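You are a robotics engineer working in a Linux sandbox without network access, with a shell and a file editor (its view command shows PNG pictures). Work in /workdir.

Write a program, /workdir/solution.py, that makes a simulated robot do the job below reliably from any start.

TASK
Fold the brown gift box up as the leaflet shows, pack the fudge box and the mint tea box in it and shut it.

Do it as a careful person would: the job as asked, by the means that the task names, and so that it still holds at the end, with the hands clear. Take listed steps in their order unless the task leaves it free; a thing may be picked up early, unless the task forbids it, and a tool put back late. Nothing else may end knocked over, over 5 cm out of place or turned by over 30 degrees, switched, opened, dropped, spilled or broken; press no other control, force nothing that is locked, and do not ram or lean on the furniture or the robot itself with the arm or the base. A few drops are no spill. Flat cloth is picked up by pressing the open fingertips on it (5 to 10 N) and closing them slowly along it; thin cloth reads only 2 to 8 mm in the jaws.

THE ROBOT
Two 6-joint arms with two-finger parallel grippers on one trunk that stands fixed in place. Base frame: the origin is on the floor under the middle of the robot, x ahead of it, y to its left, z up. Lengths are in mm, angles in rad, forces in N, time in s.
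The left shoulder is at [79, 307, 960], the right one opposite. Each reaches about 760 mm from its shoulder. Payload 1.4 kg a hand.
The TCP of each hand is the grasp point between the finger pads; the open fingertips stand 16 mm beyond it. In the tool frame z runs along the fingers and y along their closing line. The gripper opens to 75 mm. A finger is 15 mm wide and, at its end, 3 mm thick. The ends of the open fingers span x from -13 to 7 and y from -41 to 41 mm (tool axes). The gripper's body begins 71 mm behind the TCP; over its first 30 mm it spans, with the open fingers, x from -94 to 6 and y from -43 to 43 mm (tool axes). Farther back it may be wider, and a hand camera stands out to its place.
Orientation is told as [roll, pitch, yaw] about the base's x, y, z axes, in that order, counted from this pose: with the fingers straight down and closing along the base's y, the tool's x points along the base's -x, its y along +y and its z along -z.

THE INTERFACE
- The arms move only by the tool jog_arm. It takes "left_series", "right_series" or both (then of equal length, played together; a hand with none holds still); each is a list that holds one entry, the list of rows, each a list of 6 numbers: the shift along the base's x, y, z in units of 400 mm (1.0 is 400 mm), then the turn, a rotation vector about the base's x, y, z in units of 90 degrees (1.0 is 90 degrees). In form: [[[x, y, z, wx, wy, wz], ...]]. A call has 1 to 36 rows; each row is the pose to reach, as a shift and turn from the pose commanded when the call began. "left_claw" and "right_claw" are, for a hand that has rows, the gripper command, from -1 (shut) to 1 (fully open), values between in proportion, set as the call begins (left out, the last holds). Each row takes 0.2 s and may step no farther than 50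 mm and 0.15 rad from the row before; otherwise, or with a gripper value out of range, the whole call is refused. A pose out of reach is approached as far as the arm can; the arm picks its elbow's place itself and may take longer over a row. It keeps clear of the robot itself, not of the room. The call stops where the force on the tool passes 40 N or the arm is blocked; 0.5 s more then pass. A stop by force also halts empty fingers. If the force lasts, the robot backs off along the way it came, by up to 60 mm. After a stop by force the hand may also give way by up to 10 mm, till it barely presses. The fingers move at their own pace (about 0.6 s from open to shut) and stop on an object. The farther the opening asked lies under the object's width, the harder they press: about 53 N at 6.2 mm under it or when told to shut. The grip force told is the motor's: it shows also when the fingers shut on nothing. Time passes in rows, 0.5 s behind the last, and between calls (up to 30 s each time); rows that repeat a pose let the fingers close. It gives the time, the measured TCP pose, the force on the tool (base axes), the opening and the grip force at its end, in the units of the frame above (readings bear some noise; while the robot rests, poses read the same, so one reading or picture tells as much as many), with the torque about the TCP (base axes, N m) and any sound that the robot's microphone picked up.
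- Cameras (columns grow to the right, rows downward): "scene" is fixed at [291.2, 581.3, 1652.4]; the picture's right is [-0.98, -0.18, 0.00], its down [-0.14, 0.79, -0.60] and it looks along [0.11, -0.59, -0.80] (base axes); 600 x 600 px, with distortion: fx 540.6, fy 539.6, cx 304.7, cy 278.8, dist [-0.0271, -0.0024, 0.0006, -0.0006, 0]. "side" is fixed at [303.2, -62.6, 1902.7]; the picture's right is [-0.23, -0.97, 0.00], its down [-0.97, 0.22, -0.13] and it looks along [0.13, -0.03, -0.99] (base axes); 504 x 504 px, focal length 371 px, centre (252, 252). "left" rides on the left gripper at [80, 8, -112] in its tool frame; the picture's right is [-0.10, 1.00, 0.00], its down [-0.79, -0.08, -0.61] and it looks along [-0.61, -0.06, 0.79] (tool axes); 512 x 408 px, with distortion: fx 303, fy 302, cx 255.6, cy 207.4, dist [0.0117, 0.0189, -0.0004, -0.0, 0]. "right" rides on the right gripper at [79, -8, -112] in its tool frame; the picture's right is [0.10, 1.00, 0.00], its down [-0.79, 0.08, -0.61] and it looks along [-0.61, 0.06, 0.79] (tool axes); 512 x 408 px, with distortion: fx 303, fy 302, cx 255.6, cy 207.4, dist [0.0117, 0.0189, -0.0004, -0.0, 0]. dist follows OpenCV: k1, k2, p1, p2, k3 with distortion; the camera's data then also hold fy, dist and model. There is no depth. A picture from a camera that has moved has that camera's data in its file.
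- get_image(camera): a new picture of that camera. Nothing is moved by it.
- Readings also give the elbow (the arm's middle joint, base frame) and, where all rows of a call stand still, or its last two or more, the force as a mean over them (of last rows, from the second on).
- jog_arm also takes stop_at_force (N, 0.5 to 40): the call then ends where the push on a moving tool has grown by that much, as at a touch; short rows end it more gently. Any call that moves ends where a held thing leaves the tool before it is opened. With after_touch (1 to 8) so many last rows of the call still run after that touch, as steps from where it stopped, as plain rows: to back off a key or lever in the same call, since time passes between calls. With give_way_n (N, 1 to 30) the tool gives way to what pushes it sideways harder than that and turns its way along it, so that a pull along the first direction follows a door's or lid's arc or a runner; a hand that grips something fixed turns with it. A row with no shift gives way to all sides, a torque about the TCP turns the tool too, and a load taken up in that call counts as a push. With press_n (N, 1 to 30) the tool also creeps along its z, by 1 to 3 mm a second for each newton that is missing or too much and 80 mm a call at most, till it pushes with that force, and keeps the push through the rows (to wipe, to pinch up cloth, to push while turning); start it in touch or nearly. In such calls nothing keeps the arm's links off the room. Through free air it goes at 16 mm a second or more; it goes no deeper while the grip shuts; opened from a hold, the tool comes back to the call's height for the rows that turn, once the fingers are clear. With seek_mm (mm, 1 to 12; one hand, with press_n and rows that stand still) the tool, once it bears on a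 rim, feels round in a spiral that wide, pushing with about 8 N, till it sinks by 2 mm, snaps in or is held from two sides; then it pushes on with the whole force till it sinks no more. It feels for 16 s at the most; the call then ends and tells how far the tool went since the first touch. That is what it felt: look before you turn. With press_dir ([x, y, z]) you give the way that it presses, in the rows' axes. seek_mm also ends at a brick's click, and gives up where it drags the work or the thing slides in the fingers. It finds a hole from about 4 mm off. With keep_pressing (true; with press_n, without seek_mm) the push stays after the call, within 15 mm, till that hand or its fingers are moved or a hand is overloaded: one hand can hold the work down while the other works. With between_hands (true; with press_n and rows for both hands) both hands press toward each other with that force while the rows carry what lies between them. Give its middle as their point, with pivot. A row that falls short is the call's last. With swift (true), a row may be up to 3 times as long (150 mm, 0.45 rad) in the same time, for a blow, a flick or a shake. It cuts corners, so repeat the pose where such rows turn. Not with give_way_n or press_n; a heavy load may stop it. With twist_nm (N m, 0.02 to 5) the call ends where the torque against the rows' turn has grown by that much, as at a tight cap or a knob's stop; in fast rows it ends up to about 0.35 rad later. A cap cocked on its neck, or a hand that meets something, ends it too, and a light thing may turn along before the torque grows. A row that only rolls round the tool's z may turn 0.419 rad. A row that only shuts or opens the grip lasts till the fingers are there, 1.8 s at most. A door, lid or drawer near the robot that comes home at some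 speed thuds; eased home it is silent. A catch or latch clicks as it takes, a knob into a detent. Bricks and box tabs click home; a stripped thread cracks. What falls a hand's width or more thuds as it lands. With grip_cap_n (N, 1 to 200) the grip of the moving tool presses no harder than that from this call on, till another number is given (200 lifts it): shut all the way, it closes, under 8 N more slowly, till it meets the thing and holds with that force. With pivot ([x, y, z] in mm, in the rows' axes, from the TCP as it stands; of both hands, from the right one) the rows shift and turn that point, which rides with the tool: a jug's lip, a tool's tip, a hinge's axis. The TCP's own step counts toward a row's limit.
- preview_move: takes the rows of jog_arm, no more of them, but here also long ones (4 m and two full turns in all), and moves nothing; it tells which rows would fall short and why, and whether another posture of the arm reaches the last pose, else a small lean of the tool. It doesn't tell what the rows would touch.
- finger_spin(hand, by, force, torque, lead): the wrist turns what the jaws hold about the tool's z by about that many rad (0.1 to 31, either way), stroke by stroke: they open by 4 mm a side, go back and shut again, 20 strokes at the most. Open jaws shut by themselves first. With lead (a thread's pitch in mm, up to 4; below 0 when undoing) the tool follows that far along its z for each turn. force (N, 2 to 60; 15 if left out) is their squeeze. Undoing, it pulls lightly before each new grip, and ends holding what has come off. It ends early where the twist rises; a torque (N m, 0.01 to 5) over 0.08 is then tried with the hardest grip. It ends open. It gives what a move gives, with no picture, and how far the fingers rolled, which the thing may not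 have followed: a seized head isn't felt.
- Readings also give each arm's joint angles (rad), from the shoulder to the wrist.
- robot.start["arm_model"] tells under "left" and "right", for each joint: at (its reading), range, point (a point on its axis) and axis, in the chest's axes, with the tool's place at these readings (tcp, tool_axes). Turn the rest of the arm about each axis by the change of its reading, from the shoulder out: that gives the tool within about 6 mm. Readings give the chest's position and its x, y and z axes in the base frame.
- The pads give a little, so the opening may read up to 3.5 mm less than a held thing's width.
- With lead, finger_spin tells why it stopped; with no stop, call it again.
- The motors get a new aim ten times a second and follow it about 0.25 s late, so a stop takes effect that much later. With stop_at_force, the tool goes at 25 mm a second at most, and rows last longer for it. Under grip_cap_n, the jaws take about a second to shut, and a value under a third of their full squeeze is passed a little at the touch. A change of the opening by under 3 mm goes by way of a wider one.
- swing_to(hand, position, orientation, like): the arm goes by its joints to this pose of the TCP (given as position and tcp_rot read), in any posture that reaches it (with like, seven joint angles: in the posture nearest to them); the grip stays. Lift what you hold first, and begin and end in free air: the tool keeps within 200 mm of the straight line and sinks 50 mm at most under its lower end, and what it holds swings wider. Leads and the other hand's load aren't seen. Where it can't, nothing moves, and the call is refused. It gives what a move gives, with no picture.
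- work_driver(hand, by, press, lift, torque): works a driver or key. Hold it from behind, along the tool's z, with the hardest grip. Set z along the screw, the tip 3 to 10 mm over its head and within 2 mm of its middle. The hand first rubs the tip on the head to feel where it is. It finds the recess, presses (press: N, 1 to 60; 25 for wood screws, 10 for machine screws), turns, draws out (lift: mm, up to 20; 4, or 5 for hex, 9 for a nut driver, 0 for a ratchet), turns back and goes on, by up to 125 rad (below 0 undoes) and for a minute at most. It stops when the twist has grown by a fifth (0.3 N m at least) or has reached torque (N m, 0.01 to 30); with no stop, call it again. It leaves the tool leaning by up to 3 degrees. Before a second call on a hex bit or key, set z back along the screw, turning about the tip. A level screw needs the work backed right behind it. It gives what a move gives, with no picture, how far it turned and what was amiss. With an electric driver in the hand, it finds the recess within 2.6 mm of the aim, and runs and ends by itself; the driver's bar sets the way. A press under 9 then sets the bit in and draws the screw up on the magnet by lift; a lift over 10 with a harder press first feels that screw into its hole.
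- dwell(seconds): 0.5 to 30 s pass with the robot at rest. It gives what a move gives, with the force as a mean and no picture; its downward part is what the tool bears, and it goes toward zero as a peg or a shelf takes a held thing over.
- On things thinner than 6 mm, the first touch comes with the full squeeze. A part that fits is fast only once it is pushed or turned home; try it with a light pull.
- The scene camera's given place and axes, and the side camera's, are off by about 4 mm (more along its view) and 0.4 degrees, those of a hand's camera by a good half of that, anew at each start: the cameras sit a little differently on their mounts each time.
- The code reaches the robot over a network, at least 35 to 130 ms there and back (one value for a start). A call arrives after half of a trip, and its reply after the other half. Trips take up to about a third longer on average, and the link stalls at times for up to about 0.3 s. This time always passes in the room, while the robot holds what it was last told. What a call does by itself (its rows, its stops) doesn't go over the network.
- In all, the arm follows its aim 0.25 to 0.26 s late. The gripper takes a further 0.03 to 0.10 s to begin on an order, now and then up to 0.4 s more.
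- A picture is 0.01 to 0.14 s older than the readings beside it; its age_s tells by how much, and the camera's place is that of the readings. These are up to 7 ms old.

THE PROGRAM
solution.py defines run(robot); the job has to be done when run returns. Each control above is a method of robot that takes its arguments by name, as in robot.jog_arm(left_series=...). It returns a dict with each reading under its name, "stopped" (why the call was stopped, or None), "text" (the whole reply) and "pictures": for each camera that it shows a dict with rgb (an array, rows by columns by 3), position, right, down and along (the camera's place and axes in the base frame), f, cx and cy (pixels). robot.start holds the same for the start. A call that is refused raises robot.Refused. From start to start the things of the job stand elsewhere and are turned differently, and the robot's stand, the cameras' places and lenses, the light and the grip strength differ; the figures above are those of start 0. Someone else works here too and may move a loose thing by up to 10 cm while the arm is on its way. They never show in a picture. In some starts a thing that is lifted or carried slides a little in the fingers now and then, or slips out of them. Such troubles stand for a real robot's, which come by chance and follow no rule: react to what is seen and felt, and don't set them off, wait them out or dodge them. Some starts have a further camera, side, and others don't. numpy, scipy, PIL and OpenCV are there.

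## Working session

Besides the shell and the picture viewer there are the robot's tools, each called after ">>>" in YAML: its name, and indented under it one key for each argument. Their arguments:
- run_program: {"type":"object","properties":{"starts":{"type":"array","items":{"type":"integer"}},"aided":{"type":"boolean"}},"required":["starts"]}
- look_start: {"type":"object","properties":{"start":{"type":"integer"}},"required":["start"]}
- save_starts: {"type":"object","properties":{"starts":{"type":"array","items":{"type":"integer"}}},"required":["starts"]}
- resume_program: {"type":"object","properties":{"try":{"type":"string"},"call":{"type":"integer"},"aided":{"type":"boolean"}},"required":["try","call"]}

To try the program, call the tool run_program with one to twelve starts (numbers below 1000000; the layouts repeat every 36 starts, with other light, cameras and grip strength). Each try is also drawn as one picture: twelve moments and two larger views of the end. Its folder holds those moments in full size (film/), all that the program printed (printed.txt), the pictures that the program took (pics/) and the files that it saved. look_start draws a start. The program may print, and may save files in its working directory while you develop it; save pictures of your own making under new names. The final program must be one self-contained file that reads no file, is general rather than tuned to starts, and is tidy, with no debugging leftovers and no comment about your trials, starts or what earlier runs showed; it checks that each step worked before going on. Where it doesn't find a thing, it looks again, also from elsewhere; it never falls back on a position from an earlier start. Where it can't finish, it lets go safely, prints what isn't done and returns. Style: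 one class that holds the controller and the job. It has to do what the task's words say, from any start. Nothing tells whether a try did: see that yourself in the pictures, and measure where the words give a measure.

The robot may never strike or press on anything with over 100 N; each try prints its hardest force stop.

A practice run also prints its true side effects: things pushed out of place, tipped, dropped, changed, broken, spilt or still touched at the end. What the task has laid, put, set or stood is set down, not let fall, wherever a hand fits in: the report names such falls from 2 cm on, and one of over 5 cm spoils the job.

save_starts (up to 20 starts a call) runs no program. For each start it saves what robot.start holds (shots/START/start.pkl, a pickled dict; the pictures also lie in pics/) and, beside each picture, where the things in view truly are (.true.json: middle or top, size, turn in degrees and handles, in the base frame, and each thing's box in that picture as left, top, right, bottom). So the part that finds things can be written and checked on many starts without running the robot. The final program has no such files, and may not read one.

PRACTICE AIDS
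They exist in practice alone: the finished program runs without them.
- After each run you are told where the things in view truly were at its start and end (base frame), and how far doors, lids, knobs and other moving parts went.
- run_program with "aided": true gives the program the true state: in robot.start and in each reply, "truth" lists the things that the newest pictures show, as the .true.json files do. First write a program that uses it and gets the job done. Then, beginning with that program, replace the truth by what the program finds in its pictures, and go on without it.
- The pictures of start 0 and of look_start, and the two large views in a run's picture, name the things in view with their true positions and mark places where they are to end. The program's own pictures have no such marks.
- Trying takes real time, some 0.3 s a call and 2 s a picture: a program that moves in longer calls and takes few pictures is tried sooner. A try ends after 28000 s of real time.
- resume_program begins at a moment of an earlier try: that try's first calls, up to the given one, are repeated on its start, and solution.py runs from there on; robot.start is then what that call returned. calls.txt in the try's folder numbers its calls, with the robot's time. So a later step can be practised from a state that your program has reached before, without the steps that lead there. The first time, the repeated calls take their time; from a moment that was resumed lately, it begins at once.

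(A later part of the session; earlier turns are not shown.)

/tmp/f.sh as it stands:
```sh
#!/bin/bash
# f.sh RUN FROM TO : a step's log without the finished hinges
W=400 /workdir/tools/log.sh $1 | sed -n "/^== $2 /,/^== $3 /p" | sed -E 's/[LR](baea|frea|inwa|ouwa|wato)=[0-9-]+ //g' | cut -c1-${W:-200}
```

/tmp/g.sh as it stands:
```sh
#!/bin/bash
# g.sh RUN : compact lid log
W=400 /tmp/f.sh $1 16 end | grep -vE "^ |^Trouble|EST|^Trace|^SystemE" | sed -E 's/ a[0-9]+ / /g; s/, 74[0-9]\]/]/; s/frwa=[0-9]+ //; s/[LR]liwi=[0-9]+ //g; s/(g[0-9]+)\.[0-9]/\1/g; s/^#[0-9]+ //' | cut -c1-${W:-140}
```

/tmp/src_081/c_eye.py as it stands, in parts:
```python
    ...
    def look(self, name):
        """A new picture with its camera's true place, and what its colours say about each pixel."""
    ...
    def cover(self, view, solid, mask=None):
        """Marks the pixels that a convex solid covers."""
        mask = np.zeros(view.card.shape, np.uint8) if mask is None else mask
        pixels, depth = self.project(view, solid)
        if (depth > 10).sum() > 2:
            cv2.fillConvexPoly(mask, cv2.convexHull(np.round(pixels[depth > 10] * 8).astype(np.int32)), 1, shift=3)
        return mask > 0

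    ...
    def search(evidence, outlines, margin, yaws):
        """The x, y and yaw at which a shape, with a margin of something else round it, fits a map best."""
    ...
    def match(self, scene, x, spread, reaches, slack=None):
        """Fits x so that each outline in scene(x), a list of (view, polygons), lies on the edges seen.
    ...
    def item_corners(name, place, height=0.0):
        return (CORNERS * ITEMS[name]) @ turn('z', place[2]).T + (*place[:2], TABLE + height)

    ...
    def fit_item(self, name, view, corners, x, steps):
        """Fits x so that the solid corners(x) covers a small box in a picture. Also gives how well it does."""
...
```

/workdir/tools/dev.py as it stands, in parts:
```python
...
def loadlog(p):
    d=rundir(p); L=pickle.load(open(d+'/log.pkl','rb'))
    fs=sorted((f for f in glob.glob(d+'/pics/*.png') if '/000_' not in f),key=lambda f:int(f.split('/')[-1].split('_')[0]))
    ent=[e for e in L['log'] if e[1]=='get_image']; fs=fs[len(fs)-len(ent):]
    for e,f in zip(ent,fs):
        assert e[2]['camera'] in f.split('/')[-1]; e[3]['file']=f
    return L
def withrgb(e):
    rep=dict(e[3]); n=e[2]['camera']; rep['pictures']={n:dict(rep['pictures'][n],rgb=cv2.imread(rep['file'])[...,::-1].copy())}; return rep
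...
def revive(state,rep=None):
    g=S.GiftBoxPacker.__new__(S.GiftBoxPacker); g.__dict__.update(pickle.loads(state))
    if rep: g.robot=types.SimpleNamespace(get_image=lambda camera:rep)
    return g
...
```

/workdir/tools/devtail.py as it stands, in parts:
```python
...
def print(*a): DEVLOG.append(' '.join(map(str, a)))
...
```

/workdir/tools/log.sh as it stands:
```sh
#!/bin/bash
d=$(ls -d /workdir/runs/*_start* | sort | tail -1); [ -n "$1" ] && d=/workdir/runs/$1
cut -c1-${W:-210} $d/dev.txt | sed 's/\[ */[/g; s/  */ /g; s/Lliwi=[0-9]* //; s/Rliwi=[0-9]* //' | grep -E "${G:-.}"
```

```bash
cd /workdir; cat > /tmp/s2.py <<'E'
import re,glob,numpy as np
for f in sorted(glob.glob('/workdir/runs/0[78]*/dev.txt')):
    out=[]
    for l in open(f):
        m=re.match(r'#\d+ (flap b|flap \d\.\d|upright|astride) .*?R\[([^\]]*)\] e\[([^\]]*)\].*\|(.*)',l)
        if m:
            e=np.array(m[3].split(),float); fl=re.search(r'tufl=(-?\d+)',m[4])
            out.append(f"{m[1].replace('flap ','')[:3]}:{e[2]:.0f}/{fl and fl[1]}")
        elif 'FAIL' in l and 'shut_lid' in l: out.append('FAIL\n          ')
    if out and f>'/workdir/runs/076': print(f.split('/')[-2][:11],' '.join(out))
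E
python3 /tmp/s2.py | cut -c1-200
```

```text
076_start1 b:3/92 4.5:1/108 upr:4/103 ast:2/106
076_start12 b:9/79 4.5:3/101 upr:4/100 ast:1/105 FAIL
           b:-40/73 4.5:-45/72 FAIL
           b:-39/73 4.5:-45/72 FAIL
          
076_start23 b:11/77 4.5:3/103 5.0:5/103 5.5:3/105 upr:1/110 ast:1/109
076_start3 b:2/96 4.5:3/109 upr:4/107 ast:5/107
076_start9 b:9/71 4.5:13/84 5.0:11/88 5.5:5/97 6.0:2/103 upr:2/104 ast:1/106
077_start14 b:6/87 4.5:1/109 upr:4/105 ast:2/108 FAIL
           b:-10/108 4.5:-6/117 upr:-4/116 ast:-4/116 FAIL
           b:-7/60 4.5:-20/60 FAIL
           FAIL
          
078_start14 b:8/82 4.5:3/106 5.0:4/107 5.5:3/109 upr:0/112 ast:-1/114 FAIL
           b:-11/109 4.5:-23/84 FAIL
           b:-3/99 4.5:-4/111 upr:-1/110 ast:-1/110
079_start0 b:10/65 4.5:17/71 5.0:18/72 5.5:14/78 6.0:11/87 6.5:6/97 7.0:2/106 upr:2/107 ast:0/110
079_start12 b:3/88 4.5:1/105 upr:2/103 ast:-1/108
079_start18 b:9/70 4.5:11/85 5.0:5/93 5.5:1/100 upr:1/102 ast:-1/104
079_start19 b:14/70 4.5:7/98 5.0:6/102 5.5:1/110 upr:1/111 ast:1/111
079_start23 b:10/58 4.5:16/57 5.0:16/57 5.5:15/57 6.0:14/57 6.5:14/57 7.0:-3/38 upr:-24/32 ast:-25/31 FAIL
          
079_start28 b:-7/41 4.5:-9/34 upr:-14/35 ast:-14/35 FAIL
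          
079_start32 b:9/67 4.5:16/72 5.0:14/75 5.5:11/82 6.0:8/90 6.5:0/104 upr:0/106 ast:-2/110
079_start5 b:13/65 4.5:18/71 5.0:19/72 5.5:16/76 6.0:11/89 6.5:4/101 7.0:1/108 upr:1/111 ast:0/112
080_start14 b:13/45 4.5:15/43 5.0:14/42 5.5:9/35 6.0:0/31 upr:-12/30 FAIL
           b:-2/102 4.5:-2/114 upr:1/110 ast:1/111
081_start10 b:15/77 4.5:15/96 5.0:13/102 5.5:9/110 6.0:7/116 6.5:-26/96 upr:-46/62 FAIL
           b:6/93 4.5:7/106 5.0:8/106 5.5:7/108 6.0:6/109 6.5:6/110 7.0:5/111 7.5:3/114 8.0:2/115 upr:3/115 ast:3/115
081_start13 b:-5/103 4.5:-4/116 upr:0/112 ast:-1/113
081_start16 b:1/99 4.5:-1/113 upr:1/112 ast:1/113 FAIL
           b:-2/100 4.5:-3/111 upr:-1/110 ast:-1/111 FAIL
           b:2/90 4.5:5/102 5.0:4/103 5.5:5/103 6.0:5/103 6.5:4/106 7.0:3/106 7.5:3/106 8.0:3/108 upr:3/108 ast:1/111 FAIL
           b:2/91 4.5:5/101 5.0:4/102 5.5:4/104 6.0:4/104 6.5:2/107 upr:3/108 ast:3/109 FAIL
           b:2/92 4.5:3/105 upr:5/105 ast:4/107 FAIL
          
081_start2 b:6/84 4.5:5/99 5.0:3/105 upr:3/104 ast:1/108 FAIL
           b:-4/99 4.5:-4/111 upr:-1/109 ast:-1/110 FAIL
           b:1/90 4.5:2/101 upr:5/99 ast:1/105 FAIL
           b:3/87 4.5:2/100 upr:5/99 ast:3/104 FAIL
           b:3/82 4.5:5/94 5.0:4/96 5.5:4/97 6.0:1/103 upr:4/100 ast:3/102 FAIL
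          
081_start24 b:3/96 4.5:3/110 5.0:4/111 5.5:-8/122 upr:-36/61 FAIL
           b:4/92 4.5:5/103 5.0:4/106 5.5:4/106 6.0:3/107 6.5:3/107 7.0:1/112 upr:0/114 ast:0/113 FAIL
           b:-2/104 4.5:-2/116 upr:0/114 ast:0/114 FAIL
           b:-1/99 4.5:0/113 upr:2/111 ast:3/112 FAIL
           b:2/93 4.5:3/105 5.0:5/105 5.5:5/105 6.0:4/105 6.5:4/105 7.0:4/107 7.5:3/108 upr:4/108 ast:3/110 FAIL
          
081_start27 b:0/95 4.5:-1/112 upr:0/110 ast:-1/111
081_start7 b:2/96 4.5:0/110 upr:2/108 ast:-2/113
```

```bash
cd /workdir; W=190 /tmp/f.sh 081_start20 13 end | head -50; W=190 /tmp/f.sh 081_start20 1 2 | head -40
```

```text
== 13 call 399 t=636 bawa=88 frwa=90 box[422, 6, 741]-4/0
 pack the mint tea box f[433, 46, 753]176/0 m[267, -459, 750]113/0
#404 EST 0.61 [427.5 3.6 -3.9] d[2.6 0.6 -1.2] | bawa=88 frwa=90 box[422, 6, 741]-4/0
#407 item [277.1 -474.9 -64.9] 0.83 L[-73 343 189] e[-2 2 -1] a1 F[-2 0 -1] g74.7 R[-155 365 69] e[-3 0 -1] a1 F[0 -1 1] g74.6 | bawa=88 frwa=90 box[422, 6, 741]-4/0
#409 item [281.1 -462.9 -57.9] 0.54 L[-72 343 189] e[-1 2 -1] a0 F[-3 -1 -1] g74.7 R[-138 455 67] e[-4 -2 -3] a1 F[-1 -2 0] g74.6 | bawa=88 frwa=90 box[422, 6, 741]-4/0
#409 FAIL pick<pack<pack_item L[-72 343 189] e[-1 2 -1] a0 F[-3 -1 -1] g74.7 R[-138 455 67] e[-4 -2 -3] a1 F[-1 -2 0] g74.6 | bawa=88 frwa=90 box[422, 6, 741]-4/0
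Trouble in the step "pack the mint tea box": the mint tea box is no longer where it was.
#419 EST 0.56 [427.4 4.2 -4. ] d[-0.1 0.6 -0.1] | bawa=88 frwa=90 box[422, 6, 741]-4/0
#422 item [277. -471. -68.] 0.86 L[-71 341 190] e[0 1 0] a0 F[1 1 0] g74.7 R[-154 365 68] e[-3 0 -2] a1 F[0 1 2] g74.6 | bawa=88 frwa=90 box[422, 6, 741]-4/0
#424 item [279. -465. -61.] 0.48 L[-71 341 190] e[0 1 0] a0 F[2 1 1] g74.7 R[-138 451 66] e[-5 -2 -4] a2 F[-2 -2 0] g74.6 | bawa=88 frwa=90 box[422, 6, 741]-4/0
#424 FAIL pick<pack<pack_item L[-71 341 190] e[0 1 0] a0 F[2 1 1] g74.7 R[-138 451 66] e[-5 -2 -4] a2 F[-2 -2 0] g74.6 | bawa=88 frwa=90 box[422, 6, 741]-4/0
Trouble in the step "pack the mint tea box": the mint tea box is no longer where it was.
#434 EST 0.51 [427.4 5.1 -4. ] d[-0. 0.9 -0. ] | bawa=88 frwa=90 box[422, 6, 741]-4/0
#437 item [275.5 -470.5 -67.5] 0.87 L[-71 340 190] e[0 0 0] a0 F[1 0 0] g74.7 R[-153 366 68] e[-2 -1 -1] a1 F[0 0 1] g74.6 | bawa=88 frwa=90 box[422, 6, 741]-4/0
#439 item [277.4 -464.6 -62.6] 0.51 L[-71 340 190] e[0 0 0] a0 F[1 0 0] g74.7 R[-135 453 69] e[-1 -1 -1] a1 F[-1 0 1] g74.6 | bawa=88 frwa=90 box[422, 6, 741]-4/0
#439 FAIL pick<pack<pack_item L[-71 340 190] e[0 0 0] a0 F[1 0 0] g74.7 R[-135 453 69] e[-1 -1 -1] a1 F[-1 0 1] g74.6 | bawa=88 frwa=90 box[422, 6, 741]-4/0
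Trouble in the step "pack the mint tea box": the mint tea box is no longer where it was.
#449 EST 0.54 [427.3 5.9 -3.9] d[-0. 0.7 0.1] | bawa=88 frwa=90 box[422, 6, 741]-4/0
#452 item [277.1 -474.9 -65.9] 0.79 L[-70 340 190] e[1 0 0] a0 F[1 0 0] g74.7 R[-155 367 68] e[-4 0 -1] a1 F[0 1 0] g74.6 | bawa=88 frwa=90 box[422, 6, 741]-4/0
#454 item [281.2 -462.8 -57.7] 0.53 L[-70 340 190] e[1 0 0] a0 F[0 0 0] g74.7 R[-140 458 65] e[-6 -1 -4] a2 F[0 -1 0] g74.6 | bawa=88 frwa=90 box[422, 6, 741]-4/0
#454 FAIL pick<pack<pack_item L[-70 340 190] e[1 0 0] a0 F[0 0 0] g74.7 R[-140 458 65] e[-6 -1 -4] a2 F[0 -1 0] g74.6 | bawa=88 frwa=90 box[422, 6, 741]-4/0
n.py", line 1791, in run
 try: experiment(g)
 ~~~~~~~~~~^^^
 File "solution.py", line 1799, in experiment
 g.run_from(0)
 ~~~~~~~~~~^^^
 File "solution.py", line 1778, in run_from
 if not s.attempt(*st): return SUMMARY.append('GAVE UP')
 ~~~~~~~~~^^^^^
 File "solution.py", line 1774, in attempt
 return GiftBoxPacker.attempt(s, what, logged, *a)
 ~~~~~~~~~~~~~~~~~~~~~^^^^^^^^^^^^^^^^^^^^^
 File "solution.py", line 1705, in attempt
 step(*arguments)
 ~~~~^^^^^^^^^^^^
 File "solution.py", line 1771, in logged
 if s.fails >= MAX_FAILS: raise SystemError('enough')
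 ^^^^^^^^^^^^^^^^^^^^^^^^^^^
SystemError: enough
#454 died L[-70 340 190] e[1 0 0] a0 F[0 0 0] g74.7 R[-140 458 65] e[-6 -1 -4] a2 F[0 -1 0] g74.6 | bawa=88 frwa=90 box[422, 6, 741]-4/0
== 1 call 40 t=46 box[262, -31, 741]17/0
 lay the blank in reach f[450, 238, 750]145/0 m[267, -459, 750]113/0
#45 EST 0.97 [266.6 -33.4 17.8] d[-0.1 0. -0. ] | box[262, -31, 741]17/0
#48 item [451.5 239.5 -34.5] 0.99 L[235 235 68] e[-3 3 -2] a1 F[0 0 1] g75.1 | box[262, -31, 741]17/0
#50 gripped L[258 205 9] e[-1 1 0] a0 F[-1 1 1] g52.0 | box[262, -31, 741]17/0
 #52 NOTE ['stopped in row 9 (left hand): the held thing left the tool; the commanded pose is now the measured one']
#52 FAIL store<make_room<lay_blank L[294 297 37] e[0 0 0] a0 F[2 0 0] g14.5 R[-1 363 184] e[0 0 0] a0 F[0 0 0] g74.8 | box[262, -31, 741]17/0
Trouble in the step "lay the blank in reach": the arms stopped: stopped in row 9 (left hand): the held thing left the tool; the commanded pose is now the measured one.
#64 EST 0.97 [266.7 -33.5 17.7] d[0.1 -0.1 -0. ] | box[262, -31, 741]17/0
#67 item [451.6 269.7 -28.4] 0.96 L[236 233 70] e[-2 2 0] a1 F[-1 0 1] g74.7 | box[262, -31, 741]17/0
#69 item [450.5 270.5 -29.5] 0.97 L[243 258 68] e[-1 0 -2] a1 F[1 -1 0] g74.7 | box[262, -31, 741]17/0
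#71 gripped L[268 233 9] e[0 0 0] a0 F[0 0 0] g51.7 | box[262, -31, 741]17/0
#74 in hand [-0.9 -0.2] 0.97 L[318 378 35] e[-6 0 -5] a1 F[-2 0 -1] g51.7 R[2 364 188] e[0 1 -2] a1 F[-2 -1 0] g74.8 | box[262, -31, 741]17/0
#76 down L[321 377 9] e[-4 0 0] a1 F[-1 -1 3] g51.7 R[3 364 188] e[0 1 -2] a1 F[-3 -1 0] g74.8 | box[262, -31, 741]17/0
#83 EST 0.97 [266.6 -33.4 17.7] d[-0.1 0.1 -0. ] | box[262, -31, 741]17/0
#86 drag L[178 171 5] e[-7 -2 0] a2 F[-5 -1 10] g0.0 R[99 153 5] e[-36 6 0] a8 F[-7 3 10] g0.0 | box[331, 20, 742]21/0
#87 drag L[190 178 6] e[-3 3 0] a1 F[-4 0 9] g0.0 R[139 149 6] e[-32 8 1] a7 F[-8 3 12] g0.0 | box[352, 28, 742]25/0
#88 drag L[188 178 5] e[0 7 0] a1 F[-1 0 10] g0.0 R[139 148 6] e[-28 9 1] a7 F[-3 3 16] g0.0 | box[353, 28, 742]25/0
#95 EST 0.95 [356.8 26. 25.5] d[-1.2 -9. 0.5] | box[353, 28, 742]25/0
== 2 call 95 t=121 box[353, 28, 742]25/0
```

```bash
cd /workdir; W=175 /tmp/g.sh 081_start10 | head -32; for s in 079_start0 079_start18 079_start32 079_start19 076_start9; do W=175 /tmp/g.sh $s | sed -n 2,5p; done; python3 tools/show.py 081_start20 '(407|409)_right' 2 512
```

```text
== 16 call 548 t=833 bawa=87 box[402, -4]0/0
lid held R[70 35 228] e[-2 0 -7] F[-1 -1 0] g2 | bawa=87 box[402, -4]-1/0
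flap softened 72 R[32 35 206] e[0 0 6] F[-1 2 5] g2 | bawa=87 li=2 tufl=80 box[399, -6]1/0
flap bent R[5 35 204] e[1 0 5] F[0 1 4] g2 | bawa=88 li=12 tufl=68 box[399, -6]1/0
flap a R[9 35 202] e[5 4 7] F[-1 2 4] g10 | bawa=88 li=9 tufl=71 box[399, -6]1/0
flap b R[7 35 185] e[7 4 15] F[-1 3 7] g36 | bawa=88 li=8 tufl=77 box[399, -6]1/0
flap 4.5 R[9 34 177] e[8 3 15] F[-2 3 7] g36 | bawa=88 li=7 tufl=96 box[399, -6]1/0
flap 5.0 R[8 34 176] e[7 3 13] F[0 0 6] g36 | bawa=88 li=8 tufl=102 box[399, -6]1/0
flap 5.5 R[6 35 172] e[5 4 9] F[-1 2 6] g36 | bawa=88 li=10 tufl=110 box[399, -6]1/0
flap 6.0 R[5 35 169] e[5 4 7] F[0 1 5] g36 | bawa=88 li=10 tufl=116 box[399, -6]1/0
flap 6.5 R[-3 38 137] e[-4 7 -26] F[0 -1 1] g36 | bawa=88 tufl=96 box[399, -6]1/0
upright R[10 45 123] e[-9 14 -46] F[0 1 -2] g36 | bawa=88 tufl=62 box[399, -6]1/0
FAIL bend_flap<shut_lid L[-29 345 188] e[-1 0 -2] F[0 1 0] g45 R[10 45 123] e[-9 14 -46] F[0 1 -2] g36 | bawa=88 tufl=62 box[399, -6]1/0
lid held R[31 34 217] e[1 -1 4] F[0 -1 4] g2 | bawa=88 tufl=60 box[400, -6]1/0
flap softened 74 R[32 34 206] e[1 -1 7] F[-1 0 5] g2 | bawa=88 li=-2 tufl=84 box[399, -7]2/0
flap bent R[5 34 204] e[1 -1 6] F[2 0 2] g2 | bawa=88 li=10 tufl=72 box[399, -7]2/0
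flap a R[21 33 202] e[2 2 3] F[-1 1 -1] g9 | bawa=88 li=2 tufl=80 box[399, -7]2/0
flap b R[13 32 180] e[2 1 6] F[0 0 5] g36 | bawa=88 li=3 tufl=93 box[399, -7]2/0
flap 4.5 R[13 33 173] e[4 2 7] F[0 1 2] g36 | bawa=88 li=4 tufl=106 box[399, -7]2/0
flap 5.0 R[12 32 174] e[3 1 8] F[-1 1 4] g36 | bawa=88 li=4 tufl=106 box[399, -7]2/0
flap 5.5 R[12 32 173] e[3 1 7] F[-1 1 4] g36 | bawa=88 li=5 tufl=108 box[399, -7]2/0
flap 6.0 R[12 32 172] e[3 1 6] F[-1 1 4] g36 | bawa=88 li=5 tufl=109 box[399, -7]2/0
flap 6.5 R[13 33 172] e[3 2 6] F[1 -1 3] g36 | bawa=88 li=5 tufl=110 box[399, -7]2/0
flap 7.0 R[12 32 171] e[3 1 5] F[0 1 4] g36 | bawa=88 li=5 tufl=111 box[399, -7]2/0
flap 7.5 R[13 34 169] e[3 3 3] F[-1 1 3] g36 | bawa=88 li=6 tufl=114 box[399, -7]2/0
flap 8.0 R[11 32 168] e[2 1 2] F[0 0 1] g36 | bawa=88 li=6 tufl=115 box[399, -7]2/0
upright R[21 33 171] e[3 2 3] F[-2 0 3] g36 | bawa=88 tufl=115 box[399, -7]2/0
astride L[53 20 178] e[-4 -3 2] F[-4 1 -1] g64 R[21 33 170] e[3 2 3] F[-1 0 2] g36 | bawa=88 tufl=115 box[399, -7]2/0
handed L[51 19 175] e[-2 1 3] F[-2 2 0] g51 R[21 32 168] e[2 1 1] F[-1 0 2] g36 | bawa=88 tufl=119 box[399, -7]2/0
handed L[47 18 172] e[-1 0 -2] F[3 -1 1] g42 R[18 34 163] e[-1 3 -5] F[-1 1 2] g36 | bawa=88 tufl=124 box[399, -7]2/0
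handed L[46 18 172] e[-3 0 -2] F[3 -2 4] g42 R[18 33 165] e[-1 2 -2] F[-1 1 1] g36 | bawa=88 tufl=124 box[399, -7]2/0
box held L[46 18 171] e[-3 0 -2] F[1 -1 2] g42 R[-45 72 67] e[-2 -5 6] F[-2 1 9] g0 | bawa=88 tufl=123 box[399, -7]2/0
lid held R[71 34 229] e[-1 -1 -6] F[1 -1 2] g2 | bawa=90 li=-2 box[411, -12]2/0
flap bent 74 R[4 35 199] e[-1 0 -2] F[0 1 7] g2 | bawa=90 li=12 tufl=61 box[409, -14]3/0
flap a R[6 35 194] e[1 4 -2] F[-2 1 7] g10 | bawa=90 li=12 tufl=62 box[409, -14]3/0
flap b R[2 33 180] e[3 3 10] F[-2 2 7] g36 | bawa=90 li=12 tufl=65 box[409, -13]3/0
lid held R[72 34 233] e[0 -1 -2] F[-3 1 3] g2 | bawa=86 li=2 box[397, 4]-1/0
flap bent 74 R[4 37 201] e[-1 2 -1] F[0 0 5] g2 | bawa=87 li=15 tufl=61 box[395, 3]0/0
flap a R[7 35 196] e[2 4 0] F[-3 2 6] g10 | bawa=87 li=13 tufl=64 box[395, 3]0/0
flap b R[4 34 179] e[5 3 9] F[0 1 7] g36 | bawa=87 li=12 tufl=70 box[395, 3]0/0
lid held R[72 34 229] e[0 -1 -6] F[0 0 1] g2 | bawa=88 box[397, 3]-3/0
flap bent 74 R[3 36 198] e[-2 0 -3] F[0 1 6] g2 | bawa=88 li=15 tufl=60 box[394, 2]-2/0
flap a R[6 35 195] e[2 4 -1] F[-2 3 5] g10 | bawa=88 li=13 tufl=63 box[394, 2]-2/0
flap b R[4 34 179] e[4 3 9] F[0 2 7] g36 | bawa=88 li=13 tufl=67 box[394, 2]-2/0
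lid held R[71 34 235] e[-1 -1 0] F[-4 2 0] g2 | bawa=87 box[392, 4]-2/0
flap bent 70 R[6 34 206] e[0 -1 2] F[-1 2 5] g2 | bawa=88 li=12 tufl=61 box[390, 3]0/0
flap a R[8 34 202] e[3 3 3] F[0 2 7] g10 | bawa=88 li=11 tufl=62 box[390, 3]0/0
flap b R[5 33 184] e[6 2 14] F[-1 2 7] g37 | bawa=88 li=10 tufl=70 box[390, 3]0/0
lid held R[73 35 232] e[1 0 -3] F[-3 2 3] g2 | bawa=87 li=2 box[392, 1]0/0
flap bent 76 R[5 36 200] e[1 1 0] F[0 2 4] g2 | bawa=87 li=15 tufl=63 box[391, 0]1/0
flap b R[5 35 178] e[5 4 9] F[-1 1 6] g36 | bawa=87 li=13 tufl=71 box[391, 0]1/0
flap 4.5 R[9 35 174] e[8 4 13] F[-1 2 7] g37 | bawa=87 li=11 tufl=84 box[391, 0]1/0
081_start20 2
```

View /workdir/v/a.png

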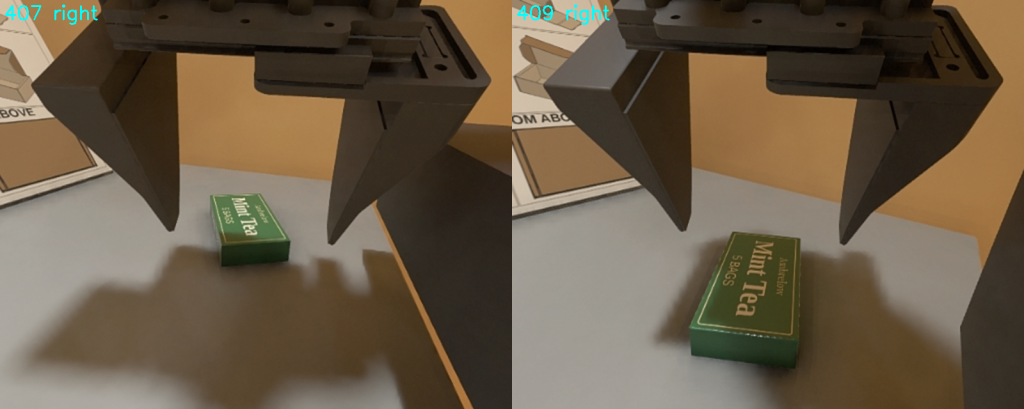

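```bash
cd /workdir; cat /tmp/m.py; python3 /tmp/m.py 081_start20 '(407|409)_right'
```

```text
import sys,re; sys.path.insert(0,'/workdir/tools')
from chk import *
L=loadlog(sys.argv[1]); ims=[]
for e in L['log']:
    if e[1]!='get_image' or not re.search(sys.argv[2],f"{e[0]}_{e[2]['camera']}"): continue
    g,v=viewof(e); im=v.rgb[...,::-1].astype(float)*.7
    im[v.items['fudge box']]+=(80,0,120); im[v.items['mint tea box']]+=(0,120,0); im[~v.clear]+=(90,0,0); im[v.light>.35]+=(0,60,60); im=im.clip(0,255).astype(np.uint8)
    for n,p in g.items.items():
        if v.name in S.HANDS:
            x,f=g.fit_item(n,v,lambda x:g.item_corners(n,x),p,(16,16,8))
            if f: print(e[0],n,p,x,round(f,2)); cv2.drawContours(im,cv2.findContours(np.uint8(g.cover(v,g.item_corners(n,x))),0,1)[0],-1,(255,255,0),1)
    ims.append(cv2.resize(im,(512,408)))
sheet(ims,3,430)
407 mint tea box [ 255. -385.  -84.] [ 277.1 -474.9  -64.9] 0.83
409 mint tea box [ 277.1 -474.9  -64.9] [ 281.1 -462.9  -57.9] 0.54
```

View /workdir/v/a.png

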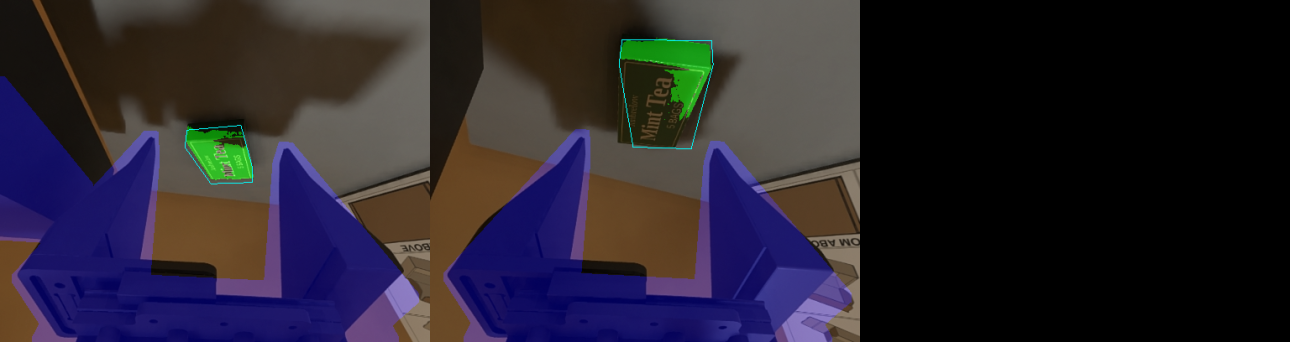

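```bash
cd /workdir; cat tools/chk.py; ls /tmp/*.py | tr '\n' ' '; ls runs | tail -45 | tr '\n' ' '
```

```text
"""offline clearance checks and drawings"""
from dev import *
from scipy.spatial import cKDTree, ConvexHull
vec,tool,turn,cos,sin,unit=S.vec,S.tool,S.turn,S.cos,S.sin,S.unit
def hullpts(P,d=4):
    H=ConvexHull(P,qhull_options='QJ'); out=[]
    for t in H.simplices:
        a,b,c=P[t]; n=int(max(np.linalg.norm(b-a),np.linalg.norm(c-a),np.linalg.norm(c-b))/d)+1
        i,j=np.meshgrid(np.arange(n+1),np.arange(n+1)); m=i+j<=n
        out.append(a+np.outer(i[m]/n,b-a)+np.outer(j[m]/n,c-a))
    return np.unique(np.round(np.vstack(out)/2)*2,axis=0)
F=S.FINGER
FS=[np.r_[F*(1,0,1),F][[0,1,2,k,6,7,8,9,k+7,13]] for k in (2,)]+[np.array([(x,y*t,z) for x,t,z in ((7,12,-40),(-42,12,-40),(-66,17,-57),(-94,22,-66),(-94,22,-87),(7,22,-87)) for y in (0,1)],float)]
FS[0]=np.array([(x,y*t,z) for x,t,z in ((7,3,0),(-8,3,0),(-42,12,-40),(7,12,-40)) for y in (0,1)],float)
FP=np.vstack([hullpts(f) for f in FS]); BODY=np.array([(x,y,z) for x in (-94,6) for y in (-43,43) for z in (-87,-112)],float); BP=hullpts(BODY,6)
def parts(g,hand,q,gap):
    tip,axes,_=g.true_pose(hand,q); _,_,axis,point=g.chain(hand,q); W=lambda P:tip+P@axes.T
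    out={}
    for s,n in ((1,'f+'),(-1,'f-')):
        P=FP*(1,s,1)+(0,s*gap/2,0); far=P[:,2]<-14
        out[n]=(W(P[far]),0); out['tip'+n[1]]=(W(P[~far]),0)
    out['body']=(W(BP),0)
    wrist,cam=W(vec(-44,0,-125)),W(vec(80,0,-128))
    elbow=point[2]+55*unit(np.cross(point[3]-point[2],axis[2])*np.sign(axis[2]@np.cross(point[2]-point[1],point[3]-point[2])))
    for n,a,b,r in (('upper',point[1],point[2],42),('fore',elbow,point[3],36),('j4',point[3],point[4],36),('wrist',point[4],W(vec(-44,0,-140)),33),('stalk',wrist,cam,5),('cam',cam,cam,16),('j5',point[4]-40*axis[4],point[4]+42*axis[4],35)):
        out[n]=(np.linspace(a,b,12),r)
    return out
def polypts(P,d=3):
    n=np.cross(P[1]-P[0],P[2]-P[0]); e1=unit(P[1]-P[0]); e2=unit(np.cross(n,e1)); Q=np.c_[(P-P[0])@e1,(P-P[0])@e2].astype(np.float32)
    G=np.array([(x,y) for x in np.arange(Q[:,0].min(),Q[:,0].max(),d) for y in np.arange(Q[:,1].min(),Q[:,1].max(),d) if cv2.pointPolygonTest(Q,(float(x),float(y)),False)>=0]).reshape(-1,2)
    return np.vstack([P[0]+np.outer(G[:,0],e1)+np.outer(G[:,1],e2),np.linspace(P,np.roll(P,-1,0),40).reshape(-1,3)])
def sh(n): return ''.join(w[0].upper() if w in S.HANDS else w[:2] for w in n.split())
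LOC={}
def panelpts(g,angles):
    out={}
    for (n,pn),P in zip(S.PANELS.items(),g.panels(angles=angles)):
        O=np.c_[np.array(pn[3],float),np.zeros(len(P))]
        if n not in LOC: LOC[n]=polypts(O)
        A=np.linalg.lstsq(np.c_[O[:,:2],np.ones(len(O))],P,rcond=None)[0]
        out[n]=np.c_[LOC[n][:,:2],np.ones(len(LOC[n]))]@A
    return out
def trunk(X): return np.linalg.norm(np.clip(np.c_[X[:,0]-150,np.abs(X[:,2]-825)-15,np.abs(X[:,1])-450],0,None),axis=1).min()
FRAMES=[]
def check(g,tag,poses,angles=None,lim=6,qs=None,draw=True):
    """poses: hand -> (pose, gap)"""
    msg=[];P={};Q={}
    for h,(pose,gap) in poses.items():
        q=qs[h] if qs else g.posture(h,*pose[:2])
        if q is None: msg.append(f'{h} UNREACHABLE'); continue
        L=g.arms[h].limits; m=np.degrees(np.minimum(q-L[:,0],L[:,1]-q)); msg.append(f'{h[0]} j{m.argmin()+1}:{m.min():.0f}')
        P[h]=parts(g,h,q,gap); Q[h]=(q,gap)
    pp={n:cKDTree(x) for n,x in panelpts(g,angles).items()}
    for h,ps in P.items():
        for n,(X,r) in ps.items():
            z=X[:,2].min()-r-740
            if z<lim and not (n[:3]=='tip' and z>-2.5): msg.append(f'{h[0]}.{n}/table {z:.0f}')
            for pn,T in pp.items():
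                d=T.query(X,distance_upper_bound=r+lim+2)[0].min()-r-1.5
                if d<lim: msg.append(f'{h[0]}.{n}/{sh(pn)} {d:.0f}')
            d=trunk(X)-r
            if d<30 and n not in('upper',): msg.append(f'{h[0]}.{n}/trunk {d:.0f}')
    if len(P)==2:
        best=min((cKDTree(X).query(Y)[0].min()-r-s,n,m) for n,(X,r) in P['left'].items() for m,(Y,s) in P['right'].items())
        if best[0]<50: msg.append(f'ARMS {best[1]}/{best[2]} {best[0]:.0f}')
    print(tag,'|',', '.join(msg))
    if draw: FRAMES.append((tag,g.box.copy(),g.panels(angles=angles),P))
def render(frames=None,views=((-60,25),),w=400,cols=4,span=620,path='/workdir/v/a.png'):
    ims=[]
    for tag,box,polys,P in frames or FRAMES:
        for az,el in views:
            d=turn('z',box[2]+az)@vec(cos(el),0,-sin(el)); r=unit(np.cross(d,(0,0,1))); up=np.cross(r,d); c=vec(box[0],box[1],830); k=w/span
            pr=lambda X:np.c_[(X-c)@r*k+w/2,w*.4-(X-c)@up*k]
            im=np.full((int(w*.75),w,3),235,np.uint8); items=[]
            for p in polys: items.append(((p.mean(0)-c)@d+(300 if p[:,2].max()<745 else 0),'p',p,None))
            for h,ps in P.items():
                for n,(X,rad) in ps.items():
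                    if n in('upper',): continue
                    items.append(((X.mean(0)-c)@d,'s',X,(rad,(160,90,60) if h=='left' else (60,60,170))))
            for _,t,X,e in sorted(items,key=lambda x:-x[0]):
                ov=im.copy()
                if t=='p': q=pr(X).astype(np.int32); cv2.fillPoly(ov,[q],(120,170,210)); col=(40,70,110)
                else:
                    q=pr(X); col=e[1]
                    if e[0]: q=(q[:,None]+e[0]*k*np.c_[np.cos(np.arange(0,6.3,.4)),np.sin(np.arange(0,6.3,.4))]).reshape(-1,2)
                    q=cv2.convexHull(q.astype(np.int32)); cv2.fillPoly(ov,[q],tuple(x+60 for x in col))
                im=cv2.addWeighted(im,.35,ov,.65,0); cv2.polylines(im,[q],True,col,1,cv2.LINE_AA)
            cv2.putText(im,tag,(4,14),0,.45,(0,0,0)); ims.append(im)
    sheet(ims,cols,path=path)

def watch(g,verbose=True,panels=True):
    """checks every call of a dry run: joint margins, trunk, other arm (aimed and commanded poses), panels"""
    play=g.play; gaps={h:g.gap(h) for h in S.HANDS}; g.calls=0; g.warn=[]
    def cmd(h,q,push): return q+push@g.true_pose(h,q)[2][:3]/S.STIFFNESS
    def thin(ps): return {n:(X if r else X[::4],r) for n,(X,r) in ps.items()}
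    def p2(paths,gp=None,**o):
        gaps.update(gp or {}); n=len(next(iter(paths.values()))); worst={}; hit={}
        pp={k:cKDTree(x) for k,x in panelpts(g,None).items()} if panels else {}
        def note(k,d,w):
            if d<worst.get(k,(1e9,))[0]: worst[k]=(d,w)
        for i in sorted({*range(0,n,2),n-1}):
            st={h:paths[h][i] if h in paths else (g.arms[h].aim,g.arms[h].push) for h in S.HANDS}
            for kind in ('aim','cmd'):
                if kind=='cmd' and not any(np.any(p) for _,p in st.values()): continue
                Q={h:q if kind=='aim' else cmd(h,q,p) for h,(q,p) in st.items()}; P={h:thin(parts(g,h,Q[h],gaps[h])) for h in Q}
                for h in paths:
                    L=g.arms[h].limits; m=np.degrees(np.minimum(Q[h]-L[:,0],L[:,1]-Q[h])); note('joint',m.min(),f'{h[0]}{m.argmin()+1}')
                    for nm,(X,r) in P[h].items():
                        if nm!='upper': note('trunk',trunk(X)-r,f'{h[0]}.{nm}/{kind}')
                        if kind=='aim':
                            if nm[:3]!='tip': note('table',X[:,2].min()-r-740,f'{h[0]}.{nm}')
                            for pn,T in pp.items():
                                d=T.query(X,distance_upper_bound=r+8)[0].min()-r-1.5
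                                if d<3 and nm[:3]!='tip': hit[f'{h[0]}.{nm}/{sh(pn)}']=1
                A={h:(np.vstack([X for X,r in P[h].values()]),np.concatenate([[r]*len(X) for X,r in P[h].values()]),sum([[k]*len(X) for k,(X,r) in P[h].items()],[])) for h in P}
                from scipy.spatial.distance import cdist
                D=cdist(A['left'][0],A['right'][0])-A['left'][1][:,None]-A['right'][1]; a,b=np.unravel_index(D.argmin(),D.shape); note('arms',D[a,b],f"{A['left'][2][a]}/{A['right'][2][b]}/{kind}")
        play(paths,gp,**o); g.calls+=1
        lim=dict(joint=8,trunk=32,table=4,arms=30); msg=[f'{k} {d:.0f} {w}' for k,(d,w) in worst.items() if d<lim[k]]+list(hit)
        if msg:
            fr=sys._getframe(1); names=[]
            while fr and len(names)<3:
                if fr.f_code.co_name not in('move','swing','<module>'): names.append(fr.f_code.co_name)
                fr=fr.f_back
            g.warn.append(msg)
            if verbose: print(f'call {g.calls}','<'.join(names[:2]),':',', '.join(msg))
    g.play=p2; g.measure=lambda *a,**k:1.0
    def frame(tag,angles=None): FRAMES.append((tag,g.box.copy(),g.panels(angles=angles),{h:parts(g,h,g.arms[h].aim,gaps[h]) for h in S.HANDS}))
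    g.frame=frame; return g
def drawparts(g,v,im,hands=S.HANDS,k=1):
    for h in hands:
        for n,(X,r) in parts(g,h,g.joints(h),g.gap(h)).items():
            q,d=g.project(v,X)
            if d.min()<30: continue
            if r: q=(q[:,None]+(r*v.focal[0]/d)[:,None,None]*np.c_[np.cos(np.arange(0,6.3,.3)),np.sin(np.arange(0,6.3,.3))]).reshape(-1,2)
            cv2.polylines(im,[cv2.convexHull((q*k).astype(np.int32))],True,(0,255,255),1,cv2.LINE_AA)
    return im

from scipy.spatial.distance import cdist
def cloud(g,h,pose,gap,cmd=False,q=None):
    q=g.posture(h,*pose[:2]) if q is None else q
    if q is None: return None
    if cmd: q=q+pose[2]@g.true_pose(h,q)[2][:3]/S.STIFFNESS
    L=g.arms[h].limits; ps={n:(X if r else X[::6],r) for n,(X,r) in parts(g,h,q,gap).items() if n!='upper'}
    return types.SimpleNamespace(q=q,X=np.vstack([X for X,r in ps.values()]),r=np.concatenate([[r]*len(X) for X,r in ps.values()]),n=np.array(sum([[k]*len(X) for k,(X,r) in ps.items()],[])),margin=np.degrees(np.minimum(q-L[:,0],L[:,1]-q)).min())
def apart(a,b): return (cdist(a.X,b.X)-a.r[:,None]-b.r).min()
def ctrunk(a): return (np.linalg.norm(np.clip(np.c_[a.X[:,0]-150,np.abs(a.X[:,2]-825)-15,np.abs(a.X[:,1])-450],0,None),axis=1)-a.r).min()
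def ctable(a): m=~np.char.startswith(a.n,'tip'); return (a.X[m,2]-a.r[m]).min()-740
def cpanel(a,T,skiptip=False):
    m=~np.char.startswith(a.n,'tip') if skiptip else slice(None); return (T.query(a.X[m])[0]-a.r[m]).min()-1.5
/tmp/a.py /tmp/a1.py /tmp/a2.py /tmp/col.py /tmp/d.py /tmp/d1.py /tmp/d2.py /tmp/d3.py /tmp/d4.py /tmp/d5.py /tmp/d6.py /tmp/d7.py /tmp/e1.py /tmp/e2.py /tmp/e3.py /tmp/e4.py /tmp/it.py /tmp/it2.py /tmp/it3.py /tmp/k1.py /tmp/k2.py /tmp/l1.py /tmp/l2.py /tmp/l3.py /tmp/l4.py /tmp/l5.py /tmp/l6.py /tmp/l7.py /tmp/lay.py /tmp/m.py /tmp/n1.py /tmp/n2.py /tmp/p.py /tmp/q1.py /tmp/q2.py /tmp/q3.py /tmp/q4.py /tmp/r.py /tmp/r1.py /tmp/r2.py /tmp/s.py /tmp/s1.py /tmp/s2.py /tmp/s3.py /tmp/s4.py /tmp/s5.py /tmp/sp.py /tmp/sp2.py /tmp/t.py 065_start14 066_start14 067_start14 068_start14 069_start14 070_start14 071_start1 071_start2 071_start23 071_start4 071_start5 071_start6 071_start7 071_start8 072_start14 073_start14 074_start14 075_start14 076_start1 076_start12 076_start23 076_start28 076_start3 076_start32 076_start5 076_start9 077_start14 078_start14 079_start0 079_start12 079_start18 079_start19 079_start23 079_start28 079_start32 079_start5 080_start14 081_start10 081_start13 081_start16 081_start2 081_start20 081_start24 081_start27 081_start7 
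```

```bash
cd /workdir; cat tools/dev.py | head -70; cat /tmp/it3.py; cat /tmp/it2.py; ls shots | tr '\n' ' '
```

```text
"""offline helpers: load the class from src, fake robots"""
import sys,glob,pickle,types,numpy as np,cv2
sys.path.insert(0,'/workdir/tools')
from common import truth,boxpose,start
np.set_printoptions(suppress=True,precision=1,linewidth=200)
def source(): return ''.join(open(f).read() for f in sorted(glob.glob('/workdir/src/[a-y]_*.py')))
S=types.ModuleType('sol'); exec(compile(source(),'sol','exec'),S.__dict__)
class Still:
    def __init__(s,st): s.start=st
    def get_image(s,camera): return {'pictures':{camera:s.start['pictures'][camera]}}
def sheet(ims,cols,w=None,path='/workdir/v/a.png'):
    w=w or ims[0].shape[1]; h=int(w*ims[0].shape[0]/ims[0].shape[1])
    ims=[cv2.resize(i if i.ndim==3 else cv2.cvtColor(i,cv2.COLOR_GRAY2BGR),(w,h),interpolation=cv2.INTER_AREA) for i in ims]
    while len(ims)%cols: ims.append(ims[0]*0)
    cv2.imwrite(path,np.vstack([np.hstack(ims[i:i+cols]) for i in range(0,len(ims),cols)]))
def cardim(v,rgb):
    im=rgb[...,::-1].astype(float)*.6; im[...,2]+=np.clip(v.card,0,1)*90; im[...,0]+=np.clip(-v.card,0,1)*90; im[~v.clear]+=(0,60,0)
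    return im.clip(0,255).astype(np.uint8)
class Dry:
    """a robot that goes exactly where the program aims"""
    def __init__(s,st): s.start=st; s.job=None; s.rows=0
    def jog_arm(s,**kw):
        g=s.job; r=dict(g.reading); r['stopped']=None; r['text']=''; s.rows+=len(kw['left_series'][0])+2.5
        for h in S.HANDS:
            q=np.zeros(7); q[S.JOINTS]=g.arms[h].aim+g.arms[h].lag; r[h+'_joint angles']=q
            if h+'_claw' in kw: r[h+'_finger_gap']=(kw[h+'_claw']+1)*37.5
        return r
    def dwell(s,seconds): s.rows+=seconds*5; return s.job.reading
def dry(s=0):
    r=Dry(start(s)); g=S.GiftBoxPacker(r); r.job=g; return g
def rundir(p): return sorted(glob.glob(f'/workdir/runs/{p}*'))[0]
def loadlog(p):
    d=rundir(p); L=pickle.load(open(d+'/log.pkl','rb'))
    fs=sorted((f for f in glob.glob(d+'/pics/*.png') if '/000_' not in f),key=lambda f:int(f.split('/')[-1].split('_')[0]))
    ent=[e for e in L['log'] if e[1]=='get_image']; fs=fs[len(fs)-len(ent):]
    for e,f in zip(ent,fs):
        assert e[2]['camera'] in f.split('/')[-1]; e[3]['file']=f
    return L
def withrgb(e):
    rep=dict(e[3]); n=e[2]['camera']; rep['pictures']={n:dict(rep['pictures'][n],rgb=cv2.imread(rep['file'])[...,::-1].copy())}; return rep
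class Replay:
    def __init__(s,p):
        s.L=loadlog(p); s.i=0; s.start=start(int(rundir(p).split('start')[-1].split('_')[0])); s.rgb={}
    def __getattr__(s,name):
        def call(**kw):
            e=s.L['log'][s.i]; s.i+=1; assert e[1]==name,(e[1],name)
            if name!='get_image': return e[3]
            rep=withrgb(e); s.rgb[kw['camera']]=rep['pictures'][kw['camera']]['rgb']; return rep
        return call
def revive(state,rep=None):
    g=S.GiftBoxPacker.__new__(S.GiftBoxPacker); g.__dict__.update(pickle.loads(state))
    if rep: g.robot=types.SimpleNamespace(get_image=lambda camera:rep)
    return g
def viewof(e):
    rep=withrgb(e); g=revive(e[4],rep); v=g.look(e[2]['camera']); v.rgb=rep['pictures'][v.name]['rgb']; v.n=e[0]; return g,v
def overlay(g,v,polys,im=None,col=(255,255,0)):
    im=v.rgb[...,::-1].copy() if im is None else im
    for P in polys:
        q,d=g.project(v,P)
        if d.min()>10: cv2.polylines(im,[np.round(q*8).astype(np.int32)],True,col,1,cv2.LINE_AA,3)
    return im
import sys; sys.path.insert(0,'/workdir/tools')
from chk import *
g=dry(14); g.table=(0,0,-600,0); g.leaflet=vec(700,-100,0)
for h,p in (('left',(209,333,-4)),('right',(261,-462,-34))):
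  for lean in (15,0,-10,-20,-30):
    for back in (0,70):
        po=g.grasp_pose(h,vec(*p),lean,back); c=cloud(g,h,po,75)
        print(h,lean,back,round(g.room(h,po)) if c else None, c and (np.degrees(c.q).round(), round(ctrunk(c))))
import sys; sys.path.insert(0,'/workdir/tools')
from chk import *
for s in range(36):
    g=dry(s); th=truth(s); g.table=(0,0,-600,0); g.leaflet=vec(700,-100,0); out=''
    for n,h in (('fudge box','left'),('mint tea box','right')):
        t=th[n]; p=vec(*t['centre'][:2],t['yaw'])
        if g.choose_grasp(h,p,(30,)) is None: out+=f" {n[0]} {p} {g.choose_grasp(h,p,(30,15,0,45,-15))}"
    if out: print(s,out)
0 1 10 11 12 13 14 15 16 17 18 19 2 20 21 22 23 24 25 26 27 28 29 3 30 31 32 33 34 35 4 5 6 7 8 9 
```

```bash
cd /workdir; cat > /tmp/c1.py <<'E'
import sys,re; sys.path.insert(0,'/workdir/tools')
from chk import *
import os
D=[]
for d in sorted(glob.glob('/workdir/runs/07[169]*')+glob.glob('/workdir/runs/081*')):
    run=d.split('/')[-1]
    calls={int(m[1]):m[2] for l in open(d+'/dev.txt') for m in [re.match(r'#(\d+) (item|inside|in hand) ',l)] if m}
    if not calls: continue
    try: L=loadlog(run+'/'[:0]) if False else None
    except: pass
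    import dev; dev.rundir=lambda p,d=d:d
    L=dev.loadlog(run)
    for e in L['log']:
        if e[1]=='get_image' and e[0] in calls:
            rep=withrgb(e); D.append((run,e[0],calls[e[0]],e[4],{k:v for k,v in rep.items()},e[2]['camera']))
print(len(D)); pickle.dump(D,open('/tmp/looks.pkl','wb'))
E
python3 /tmp/c1.py; ls -la /tmp/looks.pkl; grep -h " item \| inside \| in hand " runs/07[169]*/dev.txt runs/081*/dev.txt | sed -E 's/^#[0-9]+ (item|inside|in hand) \[[^]]*\] ([0-9.]+).*/\1 \2/' | sort | uniq -c | awk '{printf "%s:%s%s(%s) ", $2,$3,$4,$1}'
```

```text
361
-rw-r--r-- 1 agent agent 232602313 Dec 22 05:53 /tmp/looks.pkl
in:hand0.81(1) in:hand0.88(1) in:hand0.89(1) in:hand0.90(3) in:hand0.91(2) in:hand0.92(4) in:hand0.93(6) in:hand0.94(17) in:hand0.95(22) in:hand0.96(23) in:hand0.97(18) in:hand0.98(20) in:hand0.99(8) inside:0.83(1) inside:0.86(2) inside:0.89(4) inside:0.90(3) inside:0.91(5) inside:0.92(5) inside:0.93(3) inside:0.94(8) inside:0.95(13) inside:0.96(7) inside:0.97(2) item:0.48(1) item:0.51(1) item:0.53(2) item:0.54(1) item:0.75(1) item:0.79(1) item:0.83(1) item:0.86(2) item:0.87(1) item:0.88(2) item:0.89(2) item:0.90(1) item:0.91(5) item:0.92(13) item:0.93(10) item:0.94(24) item:0.95(31) item:0.96(31) item:0.97(30) item:0.98(19) item:0.99(3) 
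```

```bash
cd /workdir; cat > /tmp/c2.py <<'E'
import sys,re; sys.path.insert(0,'/workdir/tools')
from chk import *
D=pickle.load(open('/tmp/looks.pkl','rb')); H={k:np.zeros((120,150)) for k in ('tea','fudge','rest')}
for run,n,kind,st,rep,cam in D:
    if kind!='item': continue
    g=revive(st,rep); v=g.look(cam); name='fudge box' if cam=='left' else 'mint tea box'
    x,f=g.fit_item(name,v,lambda x:g.item_corners(name,x),g.items[name],(16,16,8))
    m=np.uint8(g.cover(v,g.item_corners(name,x))); ins=cv2.erode(m,np.ones((9,9)))>0; out=(cv2.dilate(m,np.ones((17,17)))==0)&(cv2.dilate(m,np.ones((141,141)))>0)&v.clear
    warm=v.warm-0.55*np.clip(v.light,-.9,0); ok=v.light>-1.7
    for k,mm in ((name.split()[-2],ins&v.clear&ok),('rest',out&ok)):
        H[k]+=np.histogram2d(v.tint[mm],warm[mm],(120,150),((-1.2,1.2),(-1,2)))[0]
im=np.dstack([np.clip(np.log1p(H[k])/8,0,1)*255 for k in ('rest','tea','fudge')]).astype(np.uint8)[::-1]
im=cv2.resize(im,None,fx=6,fy=6,interpolation=cv2.INTER_NEAREST)
P=lambda w,t:(int((w+1)*300),int((1.2-t)*300))
for w in np.arange(-1,2,.5): cv2.line(im,P(w,-1.2),P(w,1.2),(70,70,70)); cv2.putText(im,f'w{w}',P(w,-1.15),0,.4,(255,255,255))
for t in np.arange(-1,1.1,.25): cv2.line(im,P(-1,t),P(2,t),(70,70,70)); cv2.putText(im,f't{t}',P(-1,t),0,.4,(255,255,255))
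cv2.line(im,P(-1,.11),P(2,.11),(255,255,255)); cv2.line(im,P(0,.11),P(1.5,.11-.3*1.5),(0,255,255))
cv2.imwrite('/workdir/v/a.png',im)
E
python3 /tmp/c2.py
```

```text
(no output)
```

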